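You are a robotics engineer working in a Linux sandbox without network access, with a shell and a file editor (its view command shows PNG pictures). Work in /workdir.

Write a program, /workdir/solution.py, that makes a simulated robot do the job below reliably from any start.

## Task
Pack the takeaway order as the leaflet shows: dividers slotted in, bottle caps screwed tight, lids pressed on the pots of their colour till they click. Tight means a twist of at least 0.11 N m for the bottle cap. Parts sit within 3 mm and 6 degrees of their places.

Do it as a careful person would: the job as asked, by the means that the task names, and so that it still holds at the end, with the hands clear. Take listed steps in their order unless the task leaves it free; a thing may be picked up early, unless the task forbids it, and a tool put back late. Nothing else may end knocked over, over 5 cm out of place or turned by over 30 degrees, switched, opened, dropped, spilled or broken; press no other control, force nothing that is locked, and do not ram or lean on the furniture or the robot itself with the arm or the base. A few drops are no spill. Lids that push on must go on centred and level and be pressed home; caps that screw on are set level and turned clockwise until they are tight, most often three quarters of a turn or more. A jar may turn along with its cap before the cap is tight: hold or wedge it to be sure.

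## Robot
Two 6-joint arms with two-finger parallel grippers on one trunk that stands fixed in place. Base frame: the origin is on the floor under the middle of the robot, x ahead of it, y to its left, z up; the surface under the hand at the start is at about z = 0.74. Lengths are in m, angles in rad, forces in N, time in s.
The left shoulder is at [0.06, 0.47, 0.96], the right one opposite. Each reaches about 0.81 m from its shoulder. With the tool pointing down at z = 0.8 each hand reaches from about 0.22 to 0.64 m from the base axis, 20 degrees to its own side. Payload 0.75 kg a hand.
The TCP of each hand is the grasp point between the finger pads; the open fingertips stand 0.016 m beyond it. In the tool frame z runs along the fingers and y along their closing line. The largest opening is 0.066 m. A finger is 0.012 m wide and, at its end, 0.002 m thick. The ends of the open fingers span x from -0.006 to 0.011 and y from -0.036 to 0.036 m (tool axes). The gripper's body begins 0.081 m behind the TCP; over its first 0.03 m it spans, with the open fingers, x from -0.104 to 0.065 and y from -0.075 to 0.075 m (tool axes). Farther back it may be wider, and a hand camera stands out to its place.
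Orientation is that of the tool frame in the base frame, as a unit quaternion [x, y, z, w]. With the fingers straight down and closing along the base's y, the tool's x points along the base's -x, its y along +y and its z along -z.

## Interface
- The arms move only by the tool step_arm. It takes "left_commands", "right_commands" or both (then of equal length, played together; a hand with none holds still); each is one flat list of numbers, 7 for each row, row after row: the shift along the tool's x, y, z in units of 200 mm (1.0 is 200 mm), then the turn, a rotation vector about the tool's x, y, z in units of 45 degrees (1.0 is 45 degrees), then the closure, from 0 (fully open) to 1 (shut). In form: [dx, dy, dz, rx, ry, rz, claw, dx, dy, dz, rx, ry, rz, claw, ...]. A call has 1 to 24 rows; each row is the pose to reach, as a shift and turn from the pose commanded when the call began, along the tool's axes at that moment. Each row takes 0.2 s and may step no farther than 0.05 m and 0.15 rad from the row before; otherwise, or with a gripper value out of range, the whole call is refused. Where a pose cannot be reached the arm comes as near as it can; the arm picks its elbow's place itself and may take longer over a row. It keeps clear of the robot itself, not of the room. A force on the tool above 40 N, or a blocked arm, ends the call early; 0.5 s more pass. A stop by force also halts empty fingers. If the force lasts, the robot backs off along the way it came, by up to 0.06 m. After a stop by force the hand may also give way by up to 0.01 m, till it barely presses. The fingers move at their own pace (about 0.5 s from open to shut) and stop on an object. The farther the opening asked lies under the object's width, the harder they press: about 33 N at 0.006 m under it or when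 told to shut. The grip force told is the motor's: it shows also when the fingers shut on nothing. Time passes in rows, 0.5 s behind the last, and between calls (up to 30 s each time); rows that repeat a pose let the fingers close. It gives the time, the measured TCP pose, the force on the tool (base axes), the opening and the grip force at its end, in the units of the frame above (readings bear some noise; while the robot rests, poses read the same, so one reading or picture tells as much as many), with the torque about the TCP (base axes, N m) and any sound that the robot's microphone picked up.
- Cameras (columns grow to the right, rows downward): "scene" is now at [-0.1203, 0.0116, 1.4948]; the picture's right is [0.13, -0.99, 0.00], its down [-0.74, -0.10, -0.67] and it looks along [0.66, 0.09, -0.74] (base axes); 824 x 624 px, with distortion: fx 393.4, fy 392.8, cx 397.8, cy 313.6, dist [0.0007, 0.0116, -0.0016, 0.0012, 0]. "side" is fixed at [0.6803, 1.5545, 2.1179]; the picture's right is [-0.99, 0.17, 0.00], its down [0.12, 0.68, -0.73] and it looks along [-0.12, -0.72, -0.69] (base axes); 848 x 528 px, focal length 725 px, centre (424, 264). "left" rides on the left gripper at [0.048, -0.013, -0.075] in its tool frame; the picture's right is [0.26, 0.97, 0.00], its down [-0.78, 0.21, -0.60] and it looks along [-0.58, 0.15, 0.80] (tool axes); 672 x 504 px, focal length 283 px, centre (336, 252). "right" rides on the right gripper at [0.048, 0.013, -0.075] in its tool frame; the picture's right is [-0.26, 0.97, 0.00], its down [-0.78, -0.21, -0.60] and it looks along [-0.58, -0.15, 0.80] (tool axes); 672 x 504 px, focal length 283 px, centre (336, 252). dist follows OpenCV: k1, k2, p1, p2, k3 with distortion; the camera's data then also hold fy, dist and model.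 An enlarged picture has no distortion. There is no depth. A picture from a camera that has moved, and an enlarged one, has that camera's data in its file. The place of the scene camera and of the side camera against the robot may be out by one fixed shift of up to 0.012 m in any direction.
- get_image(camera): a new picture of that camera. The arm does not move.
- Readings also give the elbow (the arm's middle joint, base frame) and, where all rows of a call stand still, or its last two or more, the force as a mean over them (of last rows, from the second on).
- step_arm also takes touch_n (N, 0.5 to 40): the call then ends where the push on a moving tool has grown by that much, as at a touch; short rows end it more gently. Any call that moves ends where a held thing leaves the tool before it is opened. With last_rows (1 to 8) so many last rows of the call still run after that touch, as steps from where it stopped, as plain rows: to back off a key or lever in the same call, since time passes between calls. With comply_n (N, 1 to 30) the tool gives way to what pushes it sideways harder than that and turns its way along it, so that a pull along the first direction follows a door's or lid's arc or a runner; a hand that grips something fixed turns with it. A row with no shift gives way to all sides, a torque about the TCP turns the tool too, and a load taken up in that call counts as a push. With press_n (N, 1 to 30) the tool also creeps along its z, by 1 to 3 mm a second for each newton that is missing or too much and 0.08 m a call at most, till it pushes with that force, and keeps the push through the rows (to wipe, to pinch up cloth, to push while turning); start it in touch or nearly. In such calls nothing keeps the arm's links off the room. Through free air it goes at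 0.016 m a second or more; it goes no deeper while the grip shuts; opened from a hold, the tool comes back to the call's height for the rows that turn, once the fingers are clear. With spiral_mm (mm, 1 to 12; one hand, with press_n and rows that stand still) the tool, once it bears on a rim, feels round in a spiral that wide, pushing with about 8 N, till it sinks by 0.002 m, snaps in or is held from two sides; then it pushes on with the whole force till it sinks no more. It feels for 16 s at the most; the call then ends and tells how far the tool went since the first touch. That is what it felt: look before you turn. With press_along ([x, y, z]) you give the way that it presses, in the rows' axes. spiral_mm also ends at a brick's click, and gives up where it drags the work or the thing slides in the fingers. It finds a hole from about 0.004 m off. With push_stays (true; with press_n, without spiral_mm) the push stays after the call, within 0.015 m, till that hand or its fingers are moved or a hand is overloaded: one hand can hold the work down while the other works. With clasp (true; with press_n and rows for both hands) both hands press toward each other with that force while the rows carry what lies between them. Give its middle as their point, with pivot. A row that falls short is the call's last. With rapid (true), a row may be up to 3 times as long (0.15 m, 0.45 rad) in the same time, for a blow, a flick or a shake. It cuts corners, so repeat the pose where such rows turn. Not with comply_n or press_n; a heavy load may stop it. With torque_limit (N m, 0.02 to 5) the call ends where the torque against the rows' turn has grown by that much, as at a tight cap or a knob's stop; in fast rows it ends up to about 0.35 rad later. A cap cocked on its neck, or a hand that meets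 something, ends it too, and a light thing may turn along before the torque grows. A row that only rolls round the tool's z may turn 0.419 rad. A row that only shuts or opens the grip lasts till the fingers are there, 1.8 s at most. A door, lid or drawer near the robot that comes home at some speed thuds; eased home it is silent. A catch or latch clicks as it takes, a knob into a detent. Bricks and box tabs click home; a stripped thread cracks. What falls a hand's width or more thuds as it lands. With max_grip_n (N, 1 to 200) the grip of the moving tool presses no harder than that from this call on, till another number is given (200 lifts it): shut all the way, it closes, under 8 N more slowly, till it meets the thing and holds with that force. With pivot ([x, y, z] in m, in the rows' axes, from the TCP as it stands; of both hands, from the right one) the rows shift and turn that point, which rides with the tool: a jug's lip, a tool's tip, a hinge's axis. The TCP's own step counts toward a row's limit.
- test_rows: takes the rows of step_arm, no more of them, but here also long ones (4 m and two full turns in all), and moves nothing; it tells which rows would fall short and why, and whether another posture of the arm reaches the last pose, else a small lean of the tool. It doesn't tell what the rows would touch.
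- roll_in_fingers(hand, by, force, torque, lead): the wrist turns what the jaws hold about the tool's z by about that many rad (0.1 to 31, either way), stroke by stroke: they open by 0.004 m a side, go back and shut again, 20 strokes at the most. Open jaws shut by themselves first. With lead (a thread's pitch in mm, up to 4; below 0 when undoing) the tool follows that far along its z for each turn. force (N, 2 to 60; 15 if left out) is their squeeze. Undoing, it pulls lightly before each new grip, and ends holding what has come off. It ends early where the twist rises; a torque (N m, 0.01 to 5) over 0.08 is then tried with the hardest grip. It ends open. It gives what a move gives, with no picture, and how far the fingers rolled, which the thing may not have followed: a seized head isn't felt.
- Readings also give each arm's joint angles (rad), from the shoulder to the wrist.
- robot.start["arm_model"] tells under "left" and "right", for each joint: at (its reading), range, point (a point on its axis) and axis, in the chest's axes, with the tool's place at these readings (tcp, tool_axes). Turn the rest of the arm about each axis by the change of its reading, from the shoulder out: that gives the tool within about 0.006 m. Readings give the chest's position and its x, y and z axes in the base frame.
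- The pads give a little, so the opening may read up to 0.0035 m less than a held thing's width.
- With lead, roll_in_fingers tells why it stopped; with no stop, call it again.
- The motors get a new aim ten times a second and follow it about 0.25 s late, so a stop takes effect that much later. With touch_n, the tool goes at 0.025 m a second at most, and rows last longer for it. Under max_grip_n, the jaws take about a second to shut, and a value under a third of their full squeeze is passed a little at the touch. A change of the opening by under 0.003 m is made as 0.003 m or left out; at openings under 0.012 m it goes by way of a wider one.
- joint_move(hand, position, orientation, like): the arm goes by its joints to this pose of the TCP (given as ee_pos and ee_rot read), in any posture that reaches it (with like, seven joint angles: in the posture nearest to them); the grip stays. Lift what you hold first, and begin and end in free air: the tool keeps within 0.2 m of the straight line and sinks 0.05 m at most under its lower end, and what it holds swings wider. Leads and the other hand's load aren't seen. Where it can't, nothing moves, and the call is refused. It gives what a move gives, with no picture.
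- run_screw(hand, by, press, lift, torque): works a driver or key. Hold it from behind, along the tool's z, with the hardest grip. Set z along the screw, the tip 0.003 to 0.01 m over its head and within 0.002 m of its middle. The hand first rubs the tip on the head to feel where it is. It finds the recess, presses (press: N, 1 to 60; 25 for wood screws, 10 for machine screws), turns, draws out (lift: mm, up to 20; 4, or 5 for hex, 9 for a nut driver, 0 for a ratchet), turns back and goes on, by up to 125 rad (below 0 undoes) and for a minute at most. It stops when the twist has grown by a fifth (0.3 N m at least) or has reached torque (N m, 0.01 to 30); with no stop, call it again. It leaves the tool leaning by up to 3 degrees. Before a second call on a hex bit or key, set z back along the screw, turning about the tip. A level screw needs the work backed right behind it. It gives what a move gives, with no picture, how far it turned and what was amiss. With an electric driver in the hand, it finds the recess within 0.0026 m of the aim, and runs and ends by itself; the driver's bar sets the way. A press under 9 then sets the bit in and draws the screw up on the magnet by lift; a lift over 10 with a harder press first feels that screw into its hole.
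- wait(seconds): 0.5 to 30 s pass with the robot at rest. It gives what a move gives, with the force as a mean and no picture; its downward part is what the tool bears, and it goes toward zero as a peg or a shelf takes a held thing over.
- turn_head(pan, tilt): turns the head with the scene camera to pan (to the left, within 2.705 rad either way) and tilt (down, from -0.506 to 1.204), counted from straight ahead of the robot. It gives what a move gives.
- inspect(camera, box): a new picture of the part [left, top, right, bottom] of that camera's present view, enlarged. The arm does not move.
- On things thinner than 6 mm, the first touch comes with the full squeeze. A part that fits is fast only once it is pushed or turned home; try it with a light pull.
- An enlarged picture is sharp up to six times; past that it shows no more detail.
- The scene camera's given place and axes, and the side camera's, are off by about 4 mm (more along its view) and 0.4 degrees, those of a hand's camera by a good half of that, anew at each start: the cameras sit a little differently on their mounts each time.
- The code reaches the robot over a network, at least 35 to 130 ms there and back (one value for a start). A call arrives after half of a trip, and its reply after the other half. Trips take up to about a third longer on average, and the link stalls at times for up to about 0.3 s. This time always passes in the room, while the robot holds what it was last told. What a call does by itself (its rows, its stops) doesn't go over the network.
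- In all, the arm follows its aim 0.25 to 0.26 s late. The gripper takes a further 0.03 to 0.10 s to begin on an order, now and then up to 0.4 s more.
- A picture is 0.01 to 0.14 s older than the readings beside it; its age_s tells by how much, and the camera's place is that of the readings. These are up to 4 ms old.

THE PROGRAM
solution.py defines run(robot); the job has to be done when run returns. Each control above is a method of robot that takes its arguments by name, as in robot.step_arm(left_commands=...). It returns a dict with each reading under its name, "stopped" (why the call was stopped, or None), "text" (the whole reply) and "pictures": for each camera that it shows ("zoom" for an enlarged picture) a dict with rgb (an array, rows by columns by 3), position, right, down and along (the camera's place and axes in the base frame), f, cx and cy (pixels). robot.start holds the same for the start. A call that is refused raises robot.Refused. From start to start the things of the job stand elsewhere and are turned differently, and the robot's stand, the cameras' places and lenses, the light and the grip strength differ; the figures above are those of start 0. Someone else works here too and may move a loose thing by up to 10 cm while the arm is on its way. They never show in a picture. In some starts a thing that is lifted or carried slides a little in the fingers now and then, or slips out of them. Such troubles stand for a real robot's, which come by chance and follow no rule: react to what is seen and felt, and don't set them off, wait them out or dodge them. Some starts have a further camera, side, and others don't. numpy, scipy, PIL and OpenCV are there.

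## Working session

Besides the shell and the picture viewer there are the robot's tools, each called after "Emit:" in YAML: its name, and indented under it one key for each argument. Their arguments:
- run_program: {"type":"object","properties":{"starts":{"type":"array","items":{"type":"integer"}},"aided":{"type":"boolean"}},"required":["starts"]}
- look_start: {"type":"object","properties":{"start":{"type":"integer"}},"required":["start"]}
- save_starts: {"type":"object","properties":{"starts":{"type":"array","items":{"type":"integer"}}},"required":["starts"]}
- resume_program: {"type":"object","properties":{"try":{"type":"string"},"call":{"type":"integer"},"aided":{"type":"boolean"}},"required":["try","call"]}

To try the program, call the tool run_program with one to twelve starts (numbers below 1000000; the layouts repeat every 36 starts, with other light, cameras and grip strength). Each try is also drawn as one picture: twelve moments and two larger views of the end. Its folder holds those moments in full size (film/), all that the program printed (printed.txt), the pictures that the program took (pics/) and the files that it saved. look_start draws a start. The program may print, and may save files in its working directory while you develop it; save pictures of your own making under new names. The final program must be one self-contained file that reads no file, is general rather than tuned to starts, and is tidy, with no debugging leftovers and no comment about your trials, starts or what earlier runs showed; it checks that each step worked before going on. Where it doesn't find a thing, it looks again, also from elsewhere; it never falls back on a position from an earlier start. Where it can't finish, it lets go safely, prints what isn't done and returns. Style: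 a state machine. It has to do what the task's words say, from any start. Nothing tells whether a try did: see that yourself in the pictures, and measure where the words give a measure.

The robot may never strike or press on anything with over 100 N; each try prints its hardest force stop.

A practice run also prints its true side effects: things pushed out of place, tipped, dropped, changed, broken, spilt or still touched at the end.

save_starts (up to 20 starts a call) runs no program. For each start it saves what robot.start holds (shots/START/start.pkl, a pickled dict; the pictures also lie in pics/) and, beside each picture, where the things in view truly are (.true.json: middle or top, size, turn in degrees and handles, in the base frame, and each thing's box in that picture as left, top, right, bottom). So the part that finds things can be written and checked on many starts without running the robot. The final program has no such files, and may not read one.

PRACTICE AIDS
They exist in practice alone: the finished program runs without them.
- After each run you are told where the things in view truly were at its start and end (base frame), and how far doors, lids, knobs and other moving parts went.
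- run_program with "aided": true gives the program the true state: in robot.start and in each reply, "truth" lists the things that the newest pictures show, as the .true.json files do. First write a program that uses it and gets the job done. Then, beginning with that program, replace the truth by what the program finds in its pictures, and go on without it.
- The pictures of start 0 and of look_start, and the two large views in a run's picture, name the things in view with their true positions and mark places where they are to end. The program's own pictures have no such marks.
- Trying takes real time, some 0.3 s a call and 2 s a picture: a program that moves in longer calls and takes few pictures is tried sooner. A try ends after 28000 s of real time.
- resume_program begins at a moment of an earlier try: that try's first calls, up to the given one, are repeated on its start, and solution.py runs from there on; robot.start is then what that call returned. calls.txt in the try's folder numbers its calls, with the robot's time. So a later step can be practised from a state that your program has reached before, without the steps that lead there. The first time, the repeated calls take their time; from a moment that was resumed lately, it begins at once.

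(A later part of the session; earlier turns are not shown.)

```bash
cd /workdir; cat src/60_world.py src/70_planning.py
```

```text
# ------------------------------------------------------------------------------------------------------- world

INVENTORY = (['carrier', 'leaflet', 'rack', 'long divider'] + 2 * ['short divider'] + 3 * ['bottle']
             + [c + part for part in (' pot', ' lid') for c in SAUCES] + 2 * ['toast'] + 3 * ['cap'])
ON_TABLE = sigmas(7, 0.4, 0.3, 6)
FLAT = np.array([1, 1, 0, 0, 0, 1])                 # the ways in which a standing thing can move
SLIDE = np.array([5, 0.3, 4, 10, 90, 10]) * MM      # of a thing in the fingers
SHOVE = sigmas(3, 1.5, 1.5, 2)                      # of one that has been touched
SHARP = 1.6 * MM                                    # per pixel, up to which a picture can tell such a jump
RACK_SLOTS = [shift(0, y, 7 * MM) for y in (0.04, 0.0, -0.04)]
YAWS = {'leaflet': (-24, 25, 4), 'rack': (-180, 180, 9)}        # at which these are looked for, in degrees
TABLE_LOW, TABLE_HIGH = np.array([0.17, -0.62]), np.array([0.86, 0.85])


def given_pose(picture):
    u, _, v = np.linalg.svd(np.stack([picture['right'], picture['down'], picture['along']], 1))
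    return pose(u @ v, picture['position'])


def on_the_table(M):
    return upright([*M[:2, 3], TABLE], yaw_of(M))


class World:
    """What is known of the robot and the things, and the looking that keeps it up to date."""

    def __init__(self, robot):
        self.robot = robot
        self.rng = np.random.default_rng(0)
        self.belief = Filter()
        self.arms = [Arm(self, name) for name in SIDES]
        pictures = robot.start['pictures']
        self.scene = Camera(self.belief, 'scene', given_pose(pictures['scene']), sigmas(8, 10, 0.5, 0.5))
        self.cameras = [self.scene] + [arm.camera for arm in self.arms]
        for camera in self.cameras:
            camera.lens = View(pictures[camera.name], np.ones(3))
            camera.lens.rgb = None
            camera.grey = np.full(3, 128.0)
        self.things = [Thing(self.belief, kind) for kind in INVENTORY]
        self.carrier, self.leaflet, self.rack = self.things[:3]
        self.leaflet.local = spin(-np.pi / 2)
        for divider, slot in zip(self.things[3:6], RACK_SLOTS):
            divider.reset(self.rack, slot, sigmas(1, 0.4, 1, 0.5))
            divider.found = True
        self.table = np.array([[0.29, -0.25], [0.29, 0.25]])
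        self.sounds = ''
        self.read(robot.start)

    def read(self, reply):
        self.sounds += reply.get('heard', '')
        for arm in self.arms:
            arm.read(reply)

    def photograph(self, camera, around=None):
        """A new picture, enlarged to the part that shows some points if they are given."""
        if around is None:
            reply = self.robot.get_image(camera=camera.name)
        else:
            lens = camera.lens
            pixels = lens.project(carry(inv(camera.pose), around))
            low, high = np.clip(pixels.min(0), 0, lens.size), np.clip(pixels.max(0), 0, lens.size)
            size = lens.size * np.clip(((high - low + 12) / lens.size).max(), 1 / 5, 0.98)
            low = np.clip((low + high - size) / 2, 0, lens.size - size)
            reply = self.robot.inspect(camera=camera.name, box=[int(round(v)) for v in (*low, *(low + size))])
        self.sounds += reply.get('heard', '')
        return reply['pictures'][camera.name if around is None else 'zoom']

    def bodies(self, camera):
        """Everything that may stand in the way of a view: body, pose and the thing that it is, if any."""
        robot = [(PLATFORM, np.eye(4))] + [(body, M) for arm in self.arms for body, M in arm.bodies()
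                                           if body is not arm.palm or camera is not arm.camera]
        return [(*part, None) for part in robot] + [(t.shape.body, t.pose, t) for t in self.things if t.known]

    def obstacles(self, *but):
        standing = [t for t in self.things if t.known and not t.carried_by
                    and not any(t is other or t.rides_on(other) for other in but)]
        return [(PLATFORM, np.eye(4))] + [(t.shape.body, t.pose) for t in standing]

    def on_table(self, points):
        """Whether points lie over that part of the table which is spanned by the things that have stood on it."""
        feet = [carry(t.pose, t.shape.body.corners)[:, :2] for t in self.things if t.known and t.parent is None]
        feet = np.concatenate(feet + [self.table])
        hull = ConvexHull(feet)
        self.table = feet[hull.vertices]
        return np.all(points[..., :2] @ hull.equations[:, :2].T + hull.equations[:, 2] < 0, -1)

    def member(self, camera, thing, company, bodies):
        """A thing as one of a company that moves with its first, and the bodies that may hide it or blend with it."""
        C, M, shape = camera.pose, thing.pose, thing.shape
        ray = carry(M, shape.body.middle) - C[:3, 3]
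        wide = np.arcsin(min(1, (shape.body.radius + 0.03) / norm(ray)))
        screens = []
        for body, B, other in bodies:
            towards = carry(B, body.middle) - C[:3, 3]
            apart = np.arccos(np.clip(ray @ towards / norm(ray) / norm(towards), -1, 1))
            near = norm(towards) < body.radius or apart < wide + np.arcsin(body.radius / norm(towards))
            if near and other is not thing:
                alike = other is not None and other.shape.colour in ALIKE[shape.colour]
                screens.append((body, inv(B) @ C, alike, inv(B) @ M if other in company else None))
        return shape, inv(company[0].pose) @ M, screens

    def group(self, camera, company):
        bodies = self.bodies(camera)
        return [self.member(camera, thing, company, bodies) for thing in company]

    def riders(self, thing):
        return [other for other in self.things if other.rides_on(thing)]

    def closures(self, thing):
        return [other for other in self.things if other.parent is thing and other.fast]

    def top(self, thing):
        """The height of a thing with what rides on it."""
        return max(carry(inv(thing.pose) @ t.pose, t.shape.body.high)[2] for t in [thing, *self.riders(thing)])

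    def missing(self):
        return [thing for thing in self.things if not thing.known]

    def fit(self, view, camera, thing, riders=(), jump=np.zeros(6)):
        group = self.group(camera, [thing, *riders])
        return fit_group(view, group, inv(camera.pose) @ thing.pose, thing.doubt(camera) + np.diag(jump ** 2), self.rng)

    def table_grey(self, camera, picture):
        view, C = View(picture, np.full(3, 128.0)), camera.pose
        pixels = np.stack(np.meshgrid(*[np.arange(8, n - 8, 12) for n in view.size]), -1).reshape(-1, 2)
        rays = np.c_[(pixels - view.centre) / view.f, np.ones(len(pixels))] @ C[:3, :3].T
        spots = C[:2, 3] + rays[:, :2] * (TABLE - C[2, 3]) / np.minimum(rays[:, 2:], -1e-3)
        free = ~view.covered([(body, inv(C) @ B) for body, B, *_ in self.bodies(camera)], 6)[pixels[:, 1], pixels[:, 0]]
        colours = view.rgb[pixels[:, 1], pixels[:, 0]]
        tint = np.abs(colours / (colours.mean(1, keepdims=True) + 1) - camera.grey / camera.grey.mean()).max(1)
        bare = free & (tint < 0.14) & np.all((spots > [0.27, -0.4]) & (spots < [0.8, 0.62]), 1)
        if bare.sum() > 40:
            camera.grey = np.median(colours[bare], 0)
        return camera.grey

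    def absorb(self, A, fit, floor):
        self.belief.update(A, *fit.damped(floor))

    def measure(self, view, camera, thing, focus):
        """Fits a thing near where it is expected, or else farther off, the more so if it is in focus. Only a good fit counts.

        A view from afar, or of a plate's edge, can't tell a jump; nor is one believed of a held thing that has just been seen.
        """
        closures, held = self.closures(thing), isinstance(thing.parent, Arm)
        eye = carry(inv(thing.pose), camera.position)
        blur = (0.15 + 400 / view.f) * norm(eye)
        floor = thing.shape.vagueness * sigmas(0.15 + 0.8 * blur, 0.3 + 0.8 * blur, 0.25, 0.1)
        edge_on = thing.shape.size[1] < 5 * MM and abs(eye[1]) < 0.02 + 0.2 * norm(eye)
        telling = norm(eye) < SHARP * view.f and not edge_on and not (held and thing.steady)
        fit = self.fit(view, camera, thing, closures, SLIDE * (held and telling))
        if fit is None:
            return
        fit.felt, doubt, jump = held, thing.doubt(camera), np.zeros(6)
        if held and telling and fit.evidence(floor, doubt + np.diag(SLIDE ** 2)) > fit.evidence(floor, doubt) + 2:
            jump = SLIDE
        step = SLIDE if held else SHOVE * (1 if thing.parent else FLAT)
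        for scale, below, lead in ((1, 0.65 * (not held), 0.2), (3.5, 0.9 * focus, 0.12)):
            if telling and fit.expected >= 35 and fit.share < below:
                wide = self.fit(view, camera, thing, closures, scale * step)
                if wide and wide.beats(fit, lead):
                    fit, jump = wide, scale * step
        if fit.good:
            thing.loosen(jump)
            thing.steady |= telling and fit.share > 0.7
            self.absorb(thing.sensitivity_from(camera), fit, floor)
        for member in (thing, *closures):
            member.fit = fit

    def gone(self, thing):
        """Whether the latest picture lacks most edges of a thing and of what rides on it, or has them far off."""
        fits = [t.fit for t in [thing, *self.riders(thing)] if t.fit and not t.fast]
        expected = sum(fit.expected for fit in fits)
        far_off = thing.fit is not None and thing.fit.share > 0.8 and thing.fit.surprise > 30
        return expected >= 30 and (far_off or sum(fit.matched for fit in fits) < 0.35 * expected)

    def lose(self, thing):
        """Gives a thing up as missing from wherever it was."""
        if thing.slot:
            thing.slot.empty()
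        thing.attach(None)
        thing.found = False

    def measure_fingers(self, view, arm):
        for s, shape in FINGER_SHAPES.items():
            M = inv(arm.camera.local) @ shift(y=s * arm.opening / 2)
            A = np.zeros((6, len(self.belief.cov)))
            A[:, arm.camera.span] = -adjoint(inv(M))
            fit = fit_group(view, [(shape, np.eye(4), [])], M, A @ self.belief.cov @ A.T, self.rng)
            if fit and fit.good:
                self.absorb(A, fit, sigmas(0.15, 0.2, 0.15, 0.15))

    def lock(self, view, arm, things):
        """Roughly finds a hand camera's pose from all standing things at once, so that no single one misleads it."""
        camera, anchor = arm.camera, things[0]
        group, M = self.group(camera, things), inv(camera.pose) @ anchor.pose
        fit = fit_group(view, group, M, anchor.doubt(camera), self.rng)
        if fit and fit.share < 0.55:
            kept = self.belief.cov.copy()
            self.belief.loosen(arm.drift, 2 * JOINT_DRIFT)
            wide = fit_group(view, group, M, anchor.doubt(camera), self.rng)
            if wide.share > fit.share + 0.15:
                fit = wide
            else:
                self.belief.cov = kept
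        if fit and fit.share > 0.4:
            self.absorb(anchor.sensitivity_from(camera), fit, sigmas(1.5, 1.5, 0.4, 0.4))
        return fit is None or fit.share > 0.4 or Edges(view, group, M).spread(anchor.doubt(camera)) < 2.5

    def look(self, camera, around=None, focus=None):
        """Takes a picture, brings every thing in it up to date and searches it for those that are missing."""
        picture = self.photograph(camera, around)
        view = View(picture, self.table_grey(camera, picture))
        arm = camera.parent
        if arm and around is None and not arm.held:
            self.measure_fingers(view, arm)
        for thing in self.things:
            thing.fit = None
        known = [t for t in self.things if t.known and t is not self.leaflet]
        standing = [t for t in known if not t.carried_by]
        if arm and standing and not self.lock(view, arm, standing):
            return view
        for thing in known:
            if not thing.fast:
                self.measure(view, camera, thing, thing is focus)
        for thing in known:
            if thing.parent is None and self.gone(thing):
                self.lose(thing)
        for thing in self.things:
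            if not thing.found:
                self.search(view, camera, thing)
        return view

    def search(self, view, camera, thing):
        """Tries its last place and the likeliest few others on the table for a missing thing and what rides on it."""
        to_camera, riders = inv(camera.pose), self.riders(thing)
        members = [(t.shape, inv(thing.pose) @ t.pose) for t in [thing, *riders]]
        scale = view.f / norm(carry(to_camera, [0.45, camera.position[1], TABLE]))
        covered = view.covered([(body, to_camera @ B) for body, B, _ in self.bodies(camera)], 2)
        colours = Colours(view, members, scale, covered)
        tried = [on_the_table(thing.pose)]
        for M in self.proposals(view, to_camera, thing, colours):
            if all(norm((M - other)[:3, 3]) > 0.02 or abs(wrap(yaw_of(M) - yaw_of(other))) > 0.3 for other in tried):
                tried.append(M)
            if len(tried) > 10:
                break
        thing.found, best = True, None
        for M in tried:
            thing.reset(None, M, ON_TABLE)
            fit = self.fit(view, camera, thing, riders)
            if (fit and fit.good and fit.matched >= 20 and (best is None or fit.merit > best[0])
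                    and colours.merit(to_camera @ M @ from_twist(fit.twist), 2 * (fit.share - 0.6))):
                best = fit.merit, M @ from_twist(fit.twist)
            if best and best[0] > 0.75 and not riders:
                break
        thing.found = best is not None
        thing.reset(None, on_the_table(best[1]) if best else tried[0], ON_TABLE)
        if best:
            thing.fit = self.fit(view, camera, thing, riders)
            if thing.fit and thing is not self.leaflet:
                thing.loosen(sigmas(50, 0, 0, 0))
                self.absorb(thing.sensitivity_from(camera), thing.fit, sigmas(0.8, 0.8, 0.4, 0.3))

    def proposals(self, view, to_camera, thing, colours):
        """Poses on the table at which the picture has a thing's colour, the likeliest first."""
        shape = thing.shape
        step = np.clip(shape.body.radius / 8, 5 * MM, 10 * MM)
        x, y = np.meshgrid(*[np.arange(a, b, step) for a, b in zip(TABLE_LOW, TABLE_HIGH)])
        spots = np.c_[x.ravel(), y.ravel(), np.full(x.size, TABLE)]
        facing = yaw_of(thing.pose)
        seen = carry(to_camera, spots + turn(2, facing) @ shape.probes.mean(0))
        size = int(np.clip(view.f * shape.size[:2].min() / 2 / np.median(norm(seen, axis=1)), 3, 99))
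        spots = spots[view.look_up(cv2.blur(np.float32(colours.right), (size, size)), seen) > 0.2]
        for other in self.things:
            if other.known:
                spots = spots[other.shape.body.distance(carry(inv(other.pose), spots + [0, 0, 2 * MM])) > 0.01]
        yaws = facing + np.arange(*YAWS.get(thing.kind, (1,) if shape.round else (-90, 90, 9))) * DEG
        poses = upright(spots[:, None], yaws).reshape(-1, 4, 4)
        merit = np.concatenate([colours.merit(to_camera @ part, 0.6) for part in np.array_split(poses, 1 + len(poses) // 4000)])
        order = np.argsort(-merit)[:1500]
        return poses[order[merit[order] > 0]]


# ---------------------------------------------------------------------------------------------------- planning

PAD = np.array([3.6, 0, 14]) * MM       # middle of the fingertips' pads, in the tool's frame
FINGER_POINTS = np.concatenate([skin(FINGERTIP, 5 * MM), skin(KNUCKLE, 12 * MM)])
PALM_POINTS = np.concatenate([skin(part, 18 * MM) for part in PALM])
HEADINGS = np.arange(48) * np.pi / 24
FLIPS = np.array([0, np.pi])
CRUISE = TABLE + 0.13                   # above the tallest loose thing


@dataclass(eq=False)
class Grip:
    """How a kind of thing is held. Lengths are in millimetres."""
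    width: float
    height: float               # of the fingertips above its foot
    force: float
    spare: float                # by how much the fingers are wider as they come
    slack: float                # and as they leave
    rise: float                 # from where they hold it to where they are clear of it, in metres
    play: np.ndarray = None     # standard deviations of its pose in its place
    gates: tuple = ()           # heights over its place at which it enters something, with tolerances along x and y
    offsets: tuple = (0,)       # places along its length
    leans: tuple = (0, 8, -8, 15, -15, 22, -22, 29, -29, 36, -36, 43, 50, 57)     # degrees, along its length
    tilts: tuple = (0,)         # degrees, across it

    def __post_init__(self):
        lean, tilt, offset = (v.ravel() for v in np.meshgrid(self.leans, self.tilts, self.offsets))
        R = turn(0, tilt * DEG) @ pointing(0 * lean, lean * DEG)
        height = self.height + 2 * np.cos(lean * DEG) + 5 * np.abs(np.sin(lean * DEG))
        pads = np.c_[offset, np.clip(0.1 * tilt, -3, 3), height] * MM
        self.grasps = pose(R, pads - R @ PAD)       # the tool in the thing's frame
        self.awkward = (lean / 22) ** 2 + (tilt / 10) ** 2 + (offset / 30) ** 2

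    def opening_for(self, thing):
        """The fingers come less wide for what stands in the carrier."""
        return self.width + (self.slack if thing.slot and not thing.slot.below else self.spare)

    def only(self, grasp):
        grip = replace(self)
        grip.grasps, grip.awkward = grasp[None], np.zeros(1)
        return grip


GRIPS = {
    'long divider': Grip(3, 22, 30, 18, 9, 0.04, sigmas(0.5, 1, 1, 0.3), ((31, 0.8, 3), (15, 3, 0.8)),
                         (0, 16, -16, 48, -48, 62, -62)),
    'short divider': Grip(3, 22, 30, 11, 9, 0.04, sigmas(0.5, 1, 2, 2), ((38, 0.8, 2), (19, 3, 0.8)),
                          (16, -16, 22, -22, 30, -30, 40, -40, 50, -50)),
    'toast': Grip(29, 52, 5, 24, 12, 0.05, sigmas(2.5, 0.7, 1.5, 1.5), ((38, 3, 1.5),), (0, 12, -12, 24, -24)),
    'bottle': Grip(54, 62, 25, 12, 9, 0.07, sigmas(2, 0.5, 0.7, 1), ((38, 2, 2),)),
    'cap': Grip(36, 3, 20, 18, 10, 0.035, sigmas(0.4, 2, 2, 1), ((8, 0.8, 0.8),)),
    **{c + ' pot': Grip(51, 39, 12, 14, 7, 0.035, sigmas(2, 0.5, 0.7, 1), ((38, 3, 3),)) for c in SAUCES},
    **{c + ' lid': Grip(58.5, 2, 12, 7.5, 5, 0.03, sigmas(0.4, 2.5, 2, 1), ((7, 0.8, 0.8),)) for c in SAUCES},
}
BY_CAP = replace(GRIPS['bottle'], width=36, height=112, force=60, spare=18, slack=12, rise=0.035)
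BY_LID = replace(GRIPS['red pot'], width=58.5, height=47, spare=7.5, slack=5, rise=0.03)
TIPPING = replace(GRIPS['toast'], spare=37, leans=(0, 12, -12, 24, -24), offsets=(0, 16, -16),
                  tilts=(*range(-54, -11, 6), *range(12, 55, 6)))
TWIST = Grip(36, 4.5, 60, 18, 14, 0.035)
THUMB = Grip(0, 10, 10, 0, 0, 0.035)


def finger_points(opening):
    half = FINGER_POINTS + [0, opening / 2, 0]
    return np.concatenate([half, half * [1, -1, 1]])


def palm_points(arm):
    return np.concatenate([PALM_POINTS, carry(arm.camera.local, skin(LENS_HOUSING, 11 * MM))])


def clearance(poses, points, obstacles, far=0.03):
    """The least distance between some points, at each of their poses, and the obstacles; at most `far`."""
    least = np.full(len(poses), far)
    middle = (points.min(0) + points.max(0)) / 2
    centres, radius = carry(poses, middle), norm(points - middle, axis=1).max()
    for body, M in obstacles:
        near = body.distance(carry(inv(M), centres), radius + far) < radius + far
        if near.any():
            distances = body.distance(carry(inv(M) @ poses[near], points), far)
            least[near] = np.minimum(least[near], distances.min(1))
    return least


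def reach_cost(arm, tools, rise):
    """How awkward it is for an arm to hold the tool at each pose and to lift it from there; infinite if it can't."""
    q = arm.joints_for(tools)
    fine = arm.reaches(tools, 0.07) & arm.reaches(shift(z=rise) @ tools, 0.03)
    return np.where(fine, (np.maximum(1.0 - q[..., 2], 0) / 0.25) ** 2 + (q[..., 5] / 2.2) ** 2, np.inf)


def stance_cost(arm, tools, opening, obstacles, target, rise):
    """Like reach_cost, with what a narrow space around the hand adds. The fingers may come near the target."""
    cost = reach_cost(arm, tools, rise)
    fine = np.isfinite(cost)
    if fine.any():
        poses, palm, fingers = tools[fine], palm_points(arm), finger_points(opening)
        upper = np.concatenate([palm, fingers[fingers[:, 2] < -0.03]])
        room = np.min([clearance(poses, fingers, obstacles, 0.012),
                       clearance(poses, palm, obstacles + [target], 0.016) - 4 * MM,
                       carry(poses, upper)[..., 2].min(1) - TABLE - 4 * MM], 0)
        cost[fine] += np.where(room > 1 * MM, (np.maximum(9 * MM - room, 0) / (2.5 * MM)) ** 2, np.inf)
    return cost


def stances(arm, thing, grip, M, opening, obstacles, rise):
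    """The cost of each grasp of a thing that stands at M, for each way in which it may be turned."""
    tools = M @ spin(turns_of(thing))[None] @ grip.grasps[:, None]
    cost = stance_cost(arm, tools.reshape(-1, 4, 4), opening * MM, obstacles, (thing.shape.body, M), rise)
    return cost.reshape(len(grip.grasps), -1)


def turns_of(thing):
    return HEADINGS if thing.shape.round else FLIPS


def sweep(arm, a, b, count):
    """Poses from a to b, swung round the shoulder, that tip nothing which is upright at both ends."""
    centre, ends = arm.base.position, []
    for tool in (a, b):
        x, y, z = carry(tool, [0, 0, -HAND]) - centre
        bearing = np.arctan2(y, x)
        ends.append([bearing, np.hypot(x, y), z, bearing + wrap(heading_of(tool) - bearing)])
    t = np.linspace(0, 1, count)[:, None]
    bearing, radius, z, heading = ((1 - t) * ends[0] + t * ends[1]).T
    first, last = (turn(2, -end[3]) @ tool[:3, :3] for end, tool in zip(ends, (a, b)))
    R = turn(2, heading) @ first @ Rotation.from_rotvec(t * Rotation.from_matrix(first.T @ last).as_rotvec()).as_matrix()
    wrist = centre + np.c_[radius * np.cos(bearing), radius * np.sin(bearing), z]
    return pose(R, wrist + HAND * R[..., 2])


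def within_reach(arm, tools):
    """The poses, each drawn level towards the shoulder as far as the arm's length asks."""
    wrists = carry(tools, [0, 0, -HAND]) - arm.base.position
    share = np.sqrt(np.maximum(REACH ** 2 - wrists[:, 2] ** 2, 0)) / norm(wrists[:, :2], axis=1)
    return pose(p=wrists * [1, 1, 0] * np.minimum(share - 1, 0)[:, None]) @ tools


def find_path(arm, goal, load, obstacles):
    """A way across everything, from above the tool to above a goal. None if there is none."""
    start = arm.pose
    points = np.concatenate([finger_points(arm.opening)[::2], palm_points(arm), load])
    count = 3 + int(max(norm((goal - start)[:3, 3]) / 0.015, np.abs(arm.joints_for(goal) - arm.reading).max() / 0.06))
    across = sweep(arm, start, goal, count)
    inwards = arm.base.position - across[:, :3, 3]
    inwards = inwards * [1, 1, 0] / norm(inwards[:, :2], axis=1)[:, None]
    along = np.linspace(0, 1, count)
    hump = np.clip(4 * np.minimum(along, 1 - along), 0, 1)
    away = np.min([norm((across - end)[:, :2, 3], axis=1) for end in (start, goal)], 0) > 0.07
    for margin, retreat in itertools.product((0.025, 0.015, 0.008, 0.004), (0.0, 0.04, 0.09, 0.16)):
        base = pose(p=retreat * hump[:, None] * inwards) @ across
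        heights, floor = base[:, 2, 3], np.where(away, CRUISE, TABLE + margin)
        heights = heights + np.maximum(floor - carry(base, points)[..., 2].min(1), 0)
        for _ in range(30):
            path = within_reach(arm, shift(z=arch(heights) - base[:, 2, 3]) @ base)
            low = (clearance(path, points, obstacles) < margin) | (arm.joints_for(path)[:, 4] < JOINT_LOW[4] + 0.03)
            if not low.any():
                break
            heights = np.where(low, path[:, 2, 3] + 0.01, heights)
        if not low.any() and arm.reaches(path).all():
            return path
    return None


def arch(heights):
    """The lowest curve above the heights that never sags, held level for a little longer round each peak."""
    padded = np.pad(heights, 1, 'edge')
    heights = np.max([padded[:-2], padded[1:-1], padded[2:]], 0)
    i, j, k = np.meshgrid(*[np.arange(len(heights))] * 3, indexing='ij', sparse=True)
    chords = heights[i] + (heights[j] - heights[i]) * (k - i) / np.maximum(j - i, 1)
    return np.where((i <= k) & (k <= j), chords, -np.inf).max((0, 1))
```

```bash
cd /workdir; cat src/75_order.py
```

```text
# ------------------------------------------------------------------------------------------------------- order

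COLUMNS = (-65, 0, 65)
CAP_REST = 112.5 * MM           # of a loose cap's foot above the bottle's
CAP_SEAT = 108 * MM             # and of a tight one's
LID_REST = 45 * MM
RELAY_COST = 6.0
NEAR = 0.16                     # within which one thing may keep a hand off another
MOST_TRIES = 20                 # moves for one slot
OFFER = upright((0.36, 0, CRUISE + 0.01), np.pi / 2)        # where a divider goes from hand to hand
FAR_SIDE = Body(box((-400, 400), (-400, 0), (-200, 400)))


@dataclass(eq=False)
class Slot:
    """A place that the leaflet shows: in the carrier, or on the thing in the slot below."""
    kind: str
    place: np.ndarray
    below: 'Slot' = None
    thing: Thing = None
    fast: bool = False          # whether the cap is tight or the lid has clicked
    turned: float = 0.0
    stops: int = 0              # turns in a row that the cap has resisted, or presses that the lid has
    nudges: int = 0
    tries: int = 0

    @property
    def in_carrier(self):
        return self.below.place @ self.place if self.below else self.place

    @property
    def miss(self):
        """How far, and by what angle, the thing is off its place."""
        middle, M = self.thing.shape.body.middle, inv(self.place) @ self.thing.local
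        yaw = 0 if self.thing.shape.round else wrap(yaw_of(M), np.pi)
        return norm((carry(M, middle) - middle)[:2 if self.below else 3]), np.hypot(lean_of(M), yaw)

    @property
    def done(self):
        """The tolerance leaves a margin for what the cameras can't tell, and less of it after each correction."""
        if self.thing is None or self.below:
            return self.fast
        distance, angle = self.miss
        return distance < min(1.8 + 0.25 * self.nudges, 2.8) * MM and angle < 4.5 * DEG

    @property
    def askew(self):
        """Whether the thing has to be lifted and set anew."""
        distance, angle = self.miss
        if not self.below:
            return distance > 9 * MM or angle > 10 * DEG
        high = (self.thing.local - self.place)[2, 3] > 4 * MM
        return self.turned < np.pi and (distance > 2.5 * MM or angle > 6 * DEG or high or self.stops > 1)

    @property
    def due(self):
        return not self.done and self.tries < MOST_TRIES and (self.below is None or self.below.thing is not None)

    @property
    def lack(self):
        fault = 'is not in' if self.thing is None else 'is not fast' if self.below else 'is off its place'
        return f'a {self.kind} {fault}'

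    def fill(self, thing):
        self.thing, thing.slot, self.turned, self.stops = thing, self, 0.0, 0

    def fasten(self):
        """From now on the cap or lid is one with the thing below, which therefore stands right under it."""
        closure, vessel = self.thing, self.below.thing
        vessel.local = vessel.local @ shift(*closure.local[:2, 3])
        vessel.loosen(sigmas(1, 0, 0, 0))
        closure.reset(vessel, shift(z=CAP_SEAT if self.kind == 'cap' else LID_REST), np.zeros(6))
        self.fast = True

    def empty(self):
        self.thing.slot = None
        self.thing, self.fast = None, False


def leaflet_steps():
    """The leaflet's steps, each a list of slots that may be filled in any order."""
    def cell(kind, x, y, yaw=0):
        return Slot(kind, upright((x * MM, y * MM, FLOOR), yaw * DEG))

    bottles = [cell('bottle', x, 32.5) for x in COLUMNS]
    pots = [cell(colour + ' pot', x, -32.5) for colour, x in zip(SAUCES, COLUMNS)]
    return [[cell('long divider', 0, 0)],
            [cell('short divider', x, 0, 90) for x in (-32.5, 32.5)],
            [cell('toast', x, 0, 90) for x in (-117, 117)],
            bottles,
            [Slot('cap', shift(z=CAP_REST), bottle) for bottle in bottles],
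            pots,
            [Slot(colour + ' lid', shift(z=LID_REST), pot) for colour, pot in zip(SAUCES, pots)]]


class Purpose(Enum):
    BRING = auto()
    OFFER = auto()
    TIP = auto()
    NUDGE = auto()
    SCREW = auto()
    PRESS = auto()


@dataclass
class Move:
    """One arm takes one thing to a place, which is in the frame of `onto` or else on the table, or works on it."""
    cost: float
    thing: Thing = None
    arm: Arm = None
    grip: Grip = None
    grasp: np.ndarray = None    # the tool in the thing's frame
    pick_turn: float = 0.0      # of that frame about the thing's axis, where it stands
    set_turn: float = 0.0       # and where it is to go
    onto: Thing = None
    place: np.ndarray = None
    slot: Slot = None
    purpose: Purpose = Purpose.BRING
    span: float = 0.0           # by how much the hand can turn a cap

    @property
    def source(self):
        return level(self.thing.pose) @ spin(self.pick_turn)

    @property
    def target(self):
        return level(self.place if self.onto is None else self.onto.pose @ self.place) @ spin(self.set_turn)


def cheapest(moves):
    return min(moves, key=lambda move: move.cost, default=Move(np.inf))


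def join(arm, thing, grip, picking, setting):
    """The cheapest move, from the costs of each grasp and turn at its two ends."""
    cost, turns = grip.awkward + picking.min(1) + setting.min(1), turns_of(thing)
    k = cost.argmin()
    return Move(cost[k], thing, arm, grip, grip.grasps[k], turns[picking[k].argmin()], turns[setting[k].argmin()])


def least(leg):
    """A leg is an arm, a grip and the costs of its stances at one end of a move."""
    _, grip, costs = leg
    return (grip.awkward + costs.min(1)).min()


def detour(thing, legs, stances_there, place):
    """The first of some moves that meet at a place, with the cost of all."""
    moves = [join(arm, thing, grip, other, there) for (arm, grip, other), there in zip(legs, stances_there)]
    return replace(moves[0], cost=RELAY_COST + sum(move.cost for move in moves), place=place)


def meeting(arm, thing, grip, M, border):
    """Stances at a thing that both hands hold; each hand keeps to its own side of a border in y."""
    wall = FAR_SIDE, upright([M[0, 3], border, M[2, 3]], FLIPS[int(arm.side < 0)])
    return stances(arm, thing, grip, M, grip.width + grip.spare, [wall], grip.rise)


class Planner:
    """Chooses moves from what the world holds, or would hold if some things were absent and other bodies had come.

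    With some whim, it doesn't always choose the same.
    """

    def __init__(self, world, whim=0.0, absent=(), coming=()):
        self.world, self.whim, self.absent, self.coming = world, whim, absent, list(coming)
        self.holder = next((arm for arm in world.arms if arm.held), None)
        self.holding = self.holder and GRIPS[self.holder.held.kind].only(inv(self.holder.held.local))
        self.picking = functools.cache(self.picking)

    def obstacles(self, thing):
        return self.world.obstacles(thing, *self.absent) + self.coming

    def picking(self, arm, thing, grip):
        if arm is self.holder or self.holder and norm(thing.position - OFFER[:3, 3]) > 0.03:
            return np.full((len(grip.grasps), 1), 0 if arm is self.holder else np.inf)
        if self.holder:
            hand = carry(self.holder.pose, np.concatenate([finger_points(self.holder.opening), palm_points(self.holder)]))
            cost = meeting(arm, thing, grip, level(thing.pose), arm.side * ((arm.side * hand[:, 1]).max() + 4 * MM))
        else:
            cost = stances(arm, thing, grip, level(thing.pose), grip.opening_for(thing), self.obstacles(thing), grip.rise)
        return cost + self.whim * self.world.rng.random(cost.shape)

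    def first_leg(self, arm, thing):
        grip = self.holding if arm is self.holder else GRIPS[thing.kind]
        return arm, grip, self.picking(arm, thing, grip)

    def setting(self, thing, M, arm, grip):
        return stances(arm, thing, grip, level(M), grip.width + grip.slack, self.obstacles(thing), 0.05)

    def effort(self, thing):
        return min(least(self.first_leg(arm, thing)) for arm in self.world.arms)

    def loose_things(self):
        return [thing for thing in self.world.things[3:] if thing.known and thing.parent is None]

    def free_things(self, kind):
        if self.holder:
            return [self.holder.held]
        return [thing for thing in self.world.things if thing.kind == kind and thing.known and not thing.slot]

    def next_move(self, slot):
        onto = slot.below.thing if slot.below else self.world.carrier
        if slot.thing is None or self.holder:
            move = self.fill(slot, onto.pose @ slot.place)
            if move.cost > 4 * RELAY_COST and not self.holder:
                move = cheapest([move, self.clear(slot, onto.pose @ slot.place)])
            if move.place is not None:
                return move
        elif slot.below is None or slot.askew:
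            closed = self.world.closures(slot.thing)
            grip = GRIPS[slot.kind] if not closed else BY_CAP if slot.kind == 'bottle' else BY_LID
            move = replace(self.on_the_spot(slot.thing, grip), purpose=Purpose.BRING if slot.askew else Purpose.NUDGE)
        elif slot.kind == 'cap':
            move = cheapest(self.stroke(arm, slot.thing) for arm in self.world.arms)
        else:
            move = replace(self.on_the_spot(slot.thing, THUMB), purpose=Purpose.PRESS)
        if slot.thing and move.thing and not self.holder:
            turned = yaw_of(move.source) - yaw_of(onto.pose @ slot.place)
            move.set_turn = turned if slot.thing.shape.round else np.pi * np.round(turned / np.pi)
        return replace(move, onto=onto, place=slot.place, slot=slot)

    def on_the_spot(self, thing, grip):
        pickings = {arm: self.picking(arm, thing, grip) for arm in self.world.arms}
        return cheapest(join(arm, thing, grip, cost, cost) for arm, cost in pickings.items())

    def stroke(self, arm, cap):
        """The grasp from which an arm can turn a cap far clockwise with little effort."""
        cost, count = self.picking(arm, cap, TWIST), len(HEADINGS)
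        along = cost[:, (np.arange(count)[:, None] - np.arange(count)) % count]
        steps = np.arange(count)
        effort = np.cumsum(np.where(along < 12, along, np.inf), -1) / (steps + 1) + TWIST.awkward[:, None, None]
        effort = np.where(steps >= 4, 0.5 * effort + count / np.maximum(steps, 1), np.inf)
        k, first, length = np.unravel_index(effort.argmin(), effort.shape)
        return Move(effort.min(), cap, arm, TWIST, TWIST.grasps[k], HEADINGS[first], purpose=Purpose.SCREW,
                    span=HEADINGS[length])

    def fill(self, slot, M):
        """The best first move towards filling a slot, whose pose is M."""
        things = self.free_things(slot.kind)
        setting = functools.cache(lambda arm, grip: self.setting(things[0], M, arm, grip))
        best = cheapest(join(arm, thing, grip, picking, setting(arm, grip)) for thing in things
                        for arm, grip, picking in [self.first_leg(arm, thing) for arm in self.world.arms])
        if not things or best.cost < RELAY_COST + 4:
            return best
        last_legs = [(arm, GRIPS[slot.kind], setting(arm, GRIPS[slot.kind])) for arm in self.world.arms]
        pass_on = self.offer if 'divider' in slot.kind else self.relay
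        best = cheapest([best] + [pass_on(thing, last_legs) for thing in things])
        if np.isinf(best.cost) and slot.kind == 'toast' and not self.holder:
            tip = cheapest(replace(self.on_the_spot(thing, TIPPING), place=thing.pose) for thing in things)
            return replace(tip, cost=tip.cost + min(map(least, last_legs)), purpose=Purpose.TIP)
        return best

    def offer(self, thing, last_legs):
        """A move that holds the thing out to the other hand."""
        ways = zip([self.first_leg(arm, thing) for arm in self.world.arms], last_legs[::-1])
        moves = [detour(thing, legs, [meeting(arm, thing, grip, OFFER, border) for arm, grip, _ in legs], OFFER)
                 for legs in ways for border in np.array([-40, -25, -10, 0, 10, 25, 40]) * MM]
        return replace(cheapest(moves), purpose=Purpose.OFFER)

    def clear(self, slot, M):
        """A move that takes away a neighbour which keeps the hands off a slot or off what it needs."""
        places = np.array([M[:3, 3]] + [thing.position for thing in self.free_things(slot.kind)])
        moves = []
        for thing in self.loose_things():
            if thing.kind != slot.kind and norm(places - thing.position, axis=1).min() < NEAR:
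                rest = Planner(self.world, absent=[thing]).fill(slot, M).cost
                if rest < 3 * RELAY_COST:
                    move = self.relay(thing, shunned=places)
                    moves.append(replace(move, cost=move.cost + rest))
        return cheapest(moves)

    def rescue(self, steps):
        """A move that takes a thing away from where the filled carrier would keep the hands off it, if there is one."""
        absent, coming, carrier = [], [], self.world.carrier.pose
        for step in steps:
            coming += [(SHAPES[slot.kind].body, carrier @ slot.in_carrier) for slot in step if not slot.thing]
            things = [thing for thing in self.loose_things() if any(thing.kind == slot.kind for slot in step)]
            for thing in things:
                later = Planner(self.world, 0.0, absent, coming).effort(thing)
                if later > 2 * RELAY_COST and later > self.effort(thing) + 2 * RELAY_COST:
                    move = self.relay(thing, shunned=[M[:3, 3] for _, M in coming])
                    if move.cost < min(later, 5 * RELAY_COST):
                        return move
            absent += things
        return None

    def relay(self, thing, last_legs=(), shunned=()):
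        """A move to a free spot on the table, from which another grasp can take the thing on."""
        first_legs = [self.first_leg(arm, thing) for arm in self.world.arms]
        legs = [min(choice, key=least) for choice in (first_legs, last_legs) if choice]
        spots, obstacles = self.free_spots(thing), self.obstacles(thing)
        crowding = 3 - clearance(spots, thing.shape.skin, obstacles) / 0.01
        for place in shunned:
            crowding = crowding + np.maximum(NEAR - norm(spots[:, :2, 3] - place[:2], axis=1), 0) / 0.01
        turned = spots[:, None, None] @ spin(HEADINGS[::4] if thing.shape.round else FLIPS)[:, None]
        bound = crowding + sum((reach_cost(arm, turned @ grip.grasps, 0.05).min(1) + grip.awkward + other.min(1)).min(1)
                               for arm, grip, other in legs)
        best = Move(np.inf)
        for k in np.argsort(bound)[:20]:
            if bound[k] + RELAY_COST < best.cost:
                there = [stances(arm, thing, grip, spots[k], grip.width + grip.spare, obstacles, grip.rise)
                         for arm, grip, _ in legs]
                move = detour(thing, legs, there, spots[k])
                best = cheapest([best, replace(move, cost=move.cost + crowding[k])])
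        return best

    def free_spots(self, thing):
        """Poses on the table with room round them."""
        x, y = np.meshgrid(*[np.arange(a, b, 0.02) for a, b in zip(TABLE_LOW, TABLE_HIGH)])
        yaws = np.zeros(1) if thing.shape.round else np.arange(6) * np.pi / 6
        spots = upright(np.c_[x.ravel(), y.ravel(), np.full(x.size, TABLE)][:, None], yaws).reshape(-1, 4, 4)
        spots = spots[self.world.on_table(carry(spots, thing.shape.body.corners * [0.6, 1, 1])).all(1)]
        return spots[clearance(spots, thing.shape.skin, self.obstacles(thing)) > 0.01]
```

```bash
cd /workdir; sed -n 1,300p src/80_job.py
```

```text
# --------------------------------------------------------------------------------------------------------- job

TABLE_VIEWS = [box((200, 800), (-600, 820), (740, 860))] + [box((200, 800), ys, (740, 800))
                                                            for ys in ((-220, 380), (-620, -100), (260, 840))]
CARRIER_VIEW = box((-140, 140), (-70, 70), (0, 90))
IN_HAND = np.array([1, 0.5, 1, 15, 25, 10]) * MM
BLOCKED = 12.0          # N
WALL = 31 * MM          # above the carrier's floor
SLANT = 4.5 * DEG
SLANT_PATH = np.array([(-4, 0, 44), (-4, 0, 31.5), (2, 0, 30.5), (5, 0, 22.5), (4.5, 0, 22.5)]) * MM
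PITCH = 3 * MM
TIGHT = 0.11            # N m
STOPS = 3               # times in a row that a tight cap has to resist that twist
MOST_TROUBLES = 40


class State(Enum):
    SURVEY = auto()
    SEARCH = auto()
    ARRANGE = auto()
    CHOOSE = auto()
    APPROACH = auto()
    GRIP = auto()
    TIP = auto()
    CARRY = auto()
    SLANT_IN = auto()
    SET = auto()
    BACK_OUT = auto()
    SCREW = auto()
    PRESS = auto()
    RELEASE = auto()
    CHECK = auto()
    RECOVER = auto()
    REVIEW = auto()
    GIVE_UP = auto()
    REPORT = auto()
    DONE = auto()


def watching(target, at):
    """A pose of the tool from which the hand's camera has a target in view, clear of the fingers."""
    d = np.subtract(target, at)
    return pose(pointing(np.arctan2(d[1], d[0]), np.arctan2(np.hypot(*d[:2]), -d[2]) - 22 * DEG), at)


class Job:
    """The state machine. Each state is the method of its name, which returns the next state."""

    def __init__(self, robot):
        self.world = World(robot)
        self.steps = leaflet_steps()
        self.slots = list(itertools.chain(*self.steps))
        self.state = State.SURVEY
        self.move = None
        self.parked = set()
        self.arranged = self.reviewed = False
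        self.troubles = self.streak = 0     # in all, and since the last move that went well

    def run(self):
        while self.state is not State.DONE:
            self.step()

    def step(self):
        try:
            self.state = getattr(self, self.state.name.lower())()
        except (Trouble, self.world.robot.Refused, np.linalg.LinAlgError) as trouble:
            print(f'{self.state.name.lower()}: {trouble}')
            self.troubles, self.streak = self.troubles + 1, self.streak + 1
            self.state = (State.REPORT if self.state is State.GIVE_UP else
                          State.GIVE_UP if self.troubles > MOST_TROUBLES else State.RECOVER)

    # ---- motion

    def follow(self, arm, joints):
        self.parked.discard(arm)
        reply = arm.follow(joints)
        if reply['stopped']:
            raise Trouble(reply['stopped'])
        if arm.held and not arm.grips:
            raise Trouble(f'the {arm.held.kind} has left the fingers')

    def go(self, arm, path):
        self.follow(arm, arm.joints_for(np.array(resample([arm.pose, *path], 0.036, 0.12, ease=True))))

    def travel(self, arm, goal):
        """Takes the tool, over everything, to above a goal."""
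        load = carry(arm.held.local, arm.held.shape.skin) if arm.held else np.zeros((0, 3))
        path = find_path(arm, goal, load, self.world.obstacles() + self.other(arm).bodies())
        if path is None:
            raise Trouble('there is no free way')
        if path[0, 2, 3] > arm.pose[2, 3] + 8 * MM:
            self.go(arm, path[:1])
        self.go(arm, path[1:])

    def park(self, arm):
        """Takes a hand out of the way, to its own side, without tipping what it holds."""
        if arm in self.parked:
            return
        if arm.held:
            x, y, _ = arm.held.position - arm.base.position
            swing = arm.base.pose @ spin(-np.arctan2(y, x)) @ inv(arm.base.pose)
            self.travel(arm, shift(z=CRUISE + 0.02 - arm.held.position[2]) @ swing @ arm.pose)
        else:
            self.travel(arm, watching([0.43, 0.08, 0.76], [0.25, 0.48 * arm.side, 1.1]))
        self.parked.add(arm)

    def other(self, arm):
        return self.world.arms[arm is self.world.arms[0]]

    def reach(self, arm, frame, goal, speed=0.03):
        """Moves a frame that is fixed in the tool straight to a goal, at so much a row."""
        far = norm((arm.pose @ frame - goal)[:3, 3]) > 2 * speed
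        self.follow(arm, arm.joints_for(np.array(resample([arm.pose, goal @ inv(frame)], speed, 0.1, ease=far))))

    def settle(self, arm, frame, goal, tolerance, slack):
        """Brings such a frame to a goal, within a tolerance along the goal's x and y, and a slack in height."""
        for _ in range(6):
            miss = carry(inv(goal), (arm.pose @ frame)[:3, 3])
            fix = arm.wrist_fix(frame, goal)
            near = abs(miss[2]) < slack and np.abs(fix - arm.reading).max() < 0.03
            there = near and np.all(np.abs(miss[:2]) < tolerance) and lean_of(inv(goal) @ arm.pose @ frame) < 1.2 * DEG
            if there or arm.force[2] > BLOCKED:
                return
            if near and lean_of(inv(goal) @ arm.pose_at(fix) @ frame) < 1 * DEG:
                self.follow(arm, [fix])
            else:
                self.reach(arm, frame, goal, 0.012)

    # ---- looking

    def look_over(self, views):
        """Takes some pictures, each given by camera and region. Returns the things that showed in any of them."""
        seen = set()
        for camera, region in views:
            self.world.look(camera, region, self.move and self.move.thing)
            seen |= {thing for thing in self.world.things if thing.fit and thing.fit.good}
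        return seen

    def sight(self, within):
        """Makes sure with the hand's camera that the thing still stands about where it was."""
        thing, planned = self.move.thing, self.move.thing.position
        seen = self.look_over([(self.move.arm.camera, None)])
        if not thing.known or thing not in seen or norm(thing.position - planned) > within:
            raise Trouble(f'the {thing.kind} is not where it was')

    def watch(self, closely=True):
        """Looks at the held thing over its place; a long one points away from its own hand's camera, so also from elsewhere."""
        move, world, planned = self.move, self.world, self.move.target
        region = np.concatenate([carry(move.thing.pose, 1.3 * move.thing.shape.body.corners),
                                 carry(world.carrier.pose, CARRIER_VIEW) if move.slot else [move.target[:3, 3]]])
        others = [] if move.thing.shape.round else [world.scene, self.other(move.arm).camera]
        seen = self.look_over([(camera, region) for camera in others] + [(move.arm.camera, None)])
        if move.onto and (not move.onto.known or norm((move.target - planned)[:3, 3]) > 15 * MM):
            raise Trouble(f'the {move.onto.kind} is not where it was')
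        if closely and move.thing not in seen:
            raise Trouble(f'the {move.thing.kind} does not show in the fingers')
        if closely and move.onto and not seen & {world.carrier, *world.riders(world.carrier)}:
            raise Trouble(f'the {move.onto.kind} does not show')

    # ---- handling

    def take(self):
        """Lowers the open fingers round the thing, with a last look on the way, and closes them."""
        move = self.move
        arm, thing, grip, frame = move.arm, move.thing, move.grip, inv(move.grasp)
        room = np.array([4, np.clip((arm.opening / MM - grip.width) / 2 - 2.5, 1, 3)]) * MM
        above = shift(z=max(self.world.top(thing) - grip.height * MM, 0) + 7 * MM)
        self.reach(arm, frame, above @ move.source, 0.012)
        self.sight(4 * MM)
        self.settle(arm, frame, above @ move.source, room, 4 * MM)
        self.settle(arm, frame, move.source, np.array([2, 1.2]) * MM, 2 * MM)
        arm.grip(0, max_grip_n=grip.force)
        if not max(grip.width - 5, 0.5) < arm.opening / MM < grip.width + (25 if move.purpose is Purpose.TIP else 3):
            raise Trouble(f'the fingers have missed the {thing.kind}')

    def let_go(self, arm, grip):
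        arm.lag = np.clip(arm.lag, -FRICTION, FRICTION)
        arm.grip(max(grip.width * MM, arm.opening) + grip.slack * MM)
        arm.held = None
        self.go(arm, [shift(z=grip.rise) @ arm.pose])

    def gates(self):
        return np.array(self.move.grip.gates if self.move.slot else ()).reshape(-1, 3) * MM

    def height(self):
        return (self.move.thing.pose - self.move.target)[2, 3]

    def foot(self):
        """The heights of the held divider's two lower corners."""
        half = self.move.thing.shape.size[0] / 2
        return carry(inv(self.move.target) @ self.move.thing.pose, [[half, 0, 0], [-half, 0, 0]])[:, 2]

    def sink(self, to, below):
        """Lowers the held thing towards a height, leaning on it a little if need be. Tells whether it got below another."""
        move = self.move
        for extra in (0, 2 * MM, 4 * MM):
            self.reach(move.arm, move.thing.local, shift(z=to - extra) @ move.target, 0.006)
            if self.height() < below or move.arm.force[2] > BLOCKED:
                break
        return self.height() < below

    def line_up(self, height, tolerance, slack):
        move = self.move
        self.settle(move.arm, move.thing.local, shift(z=height) @ move.target, tolerance, slack)

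    def enter(self, gate, *tolerance):
        """Lines the held thing up just above an opening and lowers it through; where it catches, once more from there."""
        self.line_up(gate + 6 * MM, tolerance, 3 * MM)
        if self.sink(gate - 6 * MM, gate - 3 * MM):
            return True
        self.line_up(self.height(), tolerance, 3 * MM)
        return self.sink(gate - 6 * MM, gate - 3 * MM)

    def land(self):
        """Takes the held thing down to its place. What nothing guides is lined up once more as it all but touches."""
        move, kind = self.move, self.move.thing.kind
        if move.slot and (move.slot.below or 'divider' in kind):
            return 'lid' in kind or self.sink(-1 * MM, 2 * MM)
        self.line_up(4 * MM, 2.5 * MM, 2 * MM)
        if not move.slot:
            return self.sink(-1 * MM, 1.5 * MM)
        if not self.sink(1.2 * MM, 2.5 * MM):
            return False
        self.line_up(self.height(), 0.6 * MM, 2 * MM)
        return True

    def rewatch(self):
        """A thing that has touched may have shifted in the fingers, and the carrier on the table."""
        self.world.carrier.loosen(sigmas(1.5, 0, 0, 0.7))
        self.move.thing.loosen(0.5 * SLIDE)
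        self.watch()

    def seat(self):
        """Takes the move's thing to be at its goal."""
        move, thing = self.move, self.move.thing
        if move.slot:
            thing.reset(move.onto, move.place @ spin(move.set_turn), move.grip.play)
            move.slot.fill(thing)
        else:
            thing.attach(None)
            thing.loosen(sigmas(1, 1.5, 1.5, 1))
            if thing.slot:
                thing.slot.empty()

    def clicked(self):
        return 'lid' in self.move.thing.kind and any(word in self.world.sounds for word in ('snap', 'click'))

    def expect_fallen(self, thing):
        """A thing that has slipped out is expected in the place below the hand, if there is one, or else on the table."""
        move, spot = self.move, thing.position
        thing.parent.held = None
        if move.slot and move.thing is thing and norm((move.target[:3, 3] - spot)[:2]) < 0.02:
            self.seat()
        elif thing.origin[0] is self.world.rack and norm((carry(self.world.rack.pose, thing.origin[1][:3, 3]) - spot)[:2]) < 0.02:
            thing.reset(*thing.origin, move.grip.play)
        else:
            self.world.lose(thing)

    # ---- states

    def survey(self):
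        """Looks over the table with the hands out of the way. A thing in trouble that doesn't show is given up as lost."""
        world, thing = self.world, self.move and self.move.thing
        for arm in sorted(world.arms, key=lambda arm: arm.held is not None):
            self.park(arm)
        world.lose(world.carrier)
        seen = self.look_over([(world.scene, region) for region in TABLE_VIEWS] + [(arm.camera, None) for arm in world.arms])
        if thing and thing.known and thing not in seen:
            region, absent = carry(thing.pose, thing.shape.body.corners * 2), False
            for camera in world.cameras:
                seen |= self.look_over([(camera, region)])
                absent |= world.gone(thing)
            if thing not in seen and not thing.carried_by and (absent or thing.parent is None):
                world.lose(thing)
        return State.SEARCH if world.missing() else State.ARRANGE

    def search(self):
        """Looks for what is missing with the hands' cameras, from several places above the table."""
        world = self.world
        for arm in world.arms:
            for x, y, ahead in ((0.3, 0.6, 0.12), (0.36, 0.42, 0.25), (0.28, 0.28, 0.08), (0.33, 0.14, 0.22)):
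                if world.missing() and not arm.held:
                    self.travel(arm, watching([x + ahead, (1.4 * y - 0.2) * arm.side, TABLE], [x, y * arm.side, 1.03]))
                    self.look_over([(arm.camera, None), (world.scene, TABLE_VIEWS[2 + (arm.side > 0)])])
            self.park(arm)
        if not world.carrier.known:
            raise Trouble('the carrier is nowhere to be seen')
        return State.ARRANGE

    def arrange(self):
        """Either long side of the carrier may be its back: takes the one that leaves the hands more room."""
        if self.arranged:
            return State.CHOOSE
        world, costs = self.world, []
        for flip in FLIPS:
            planner, cost = Planner(world, absent=world.things[1:]), 0.0
            for slot in self.slots:
                M = world.carrier.pose @ spin(flip) @ slot.in_carrier
```

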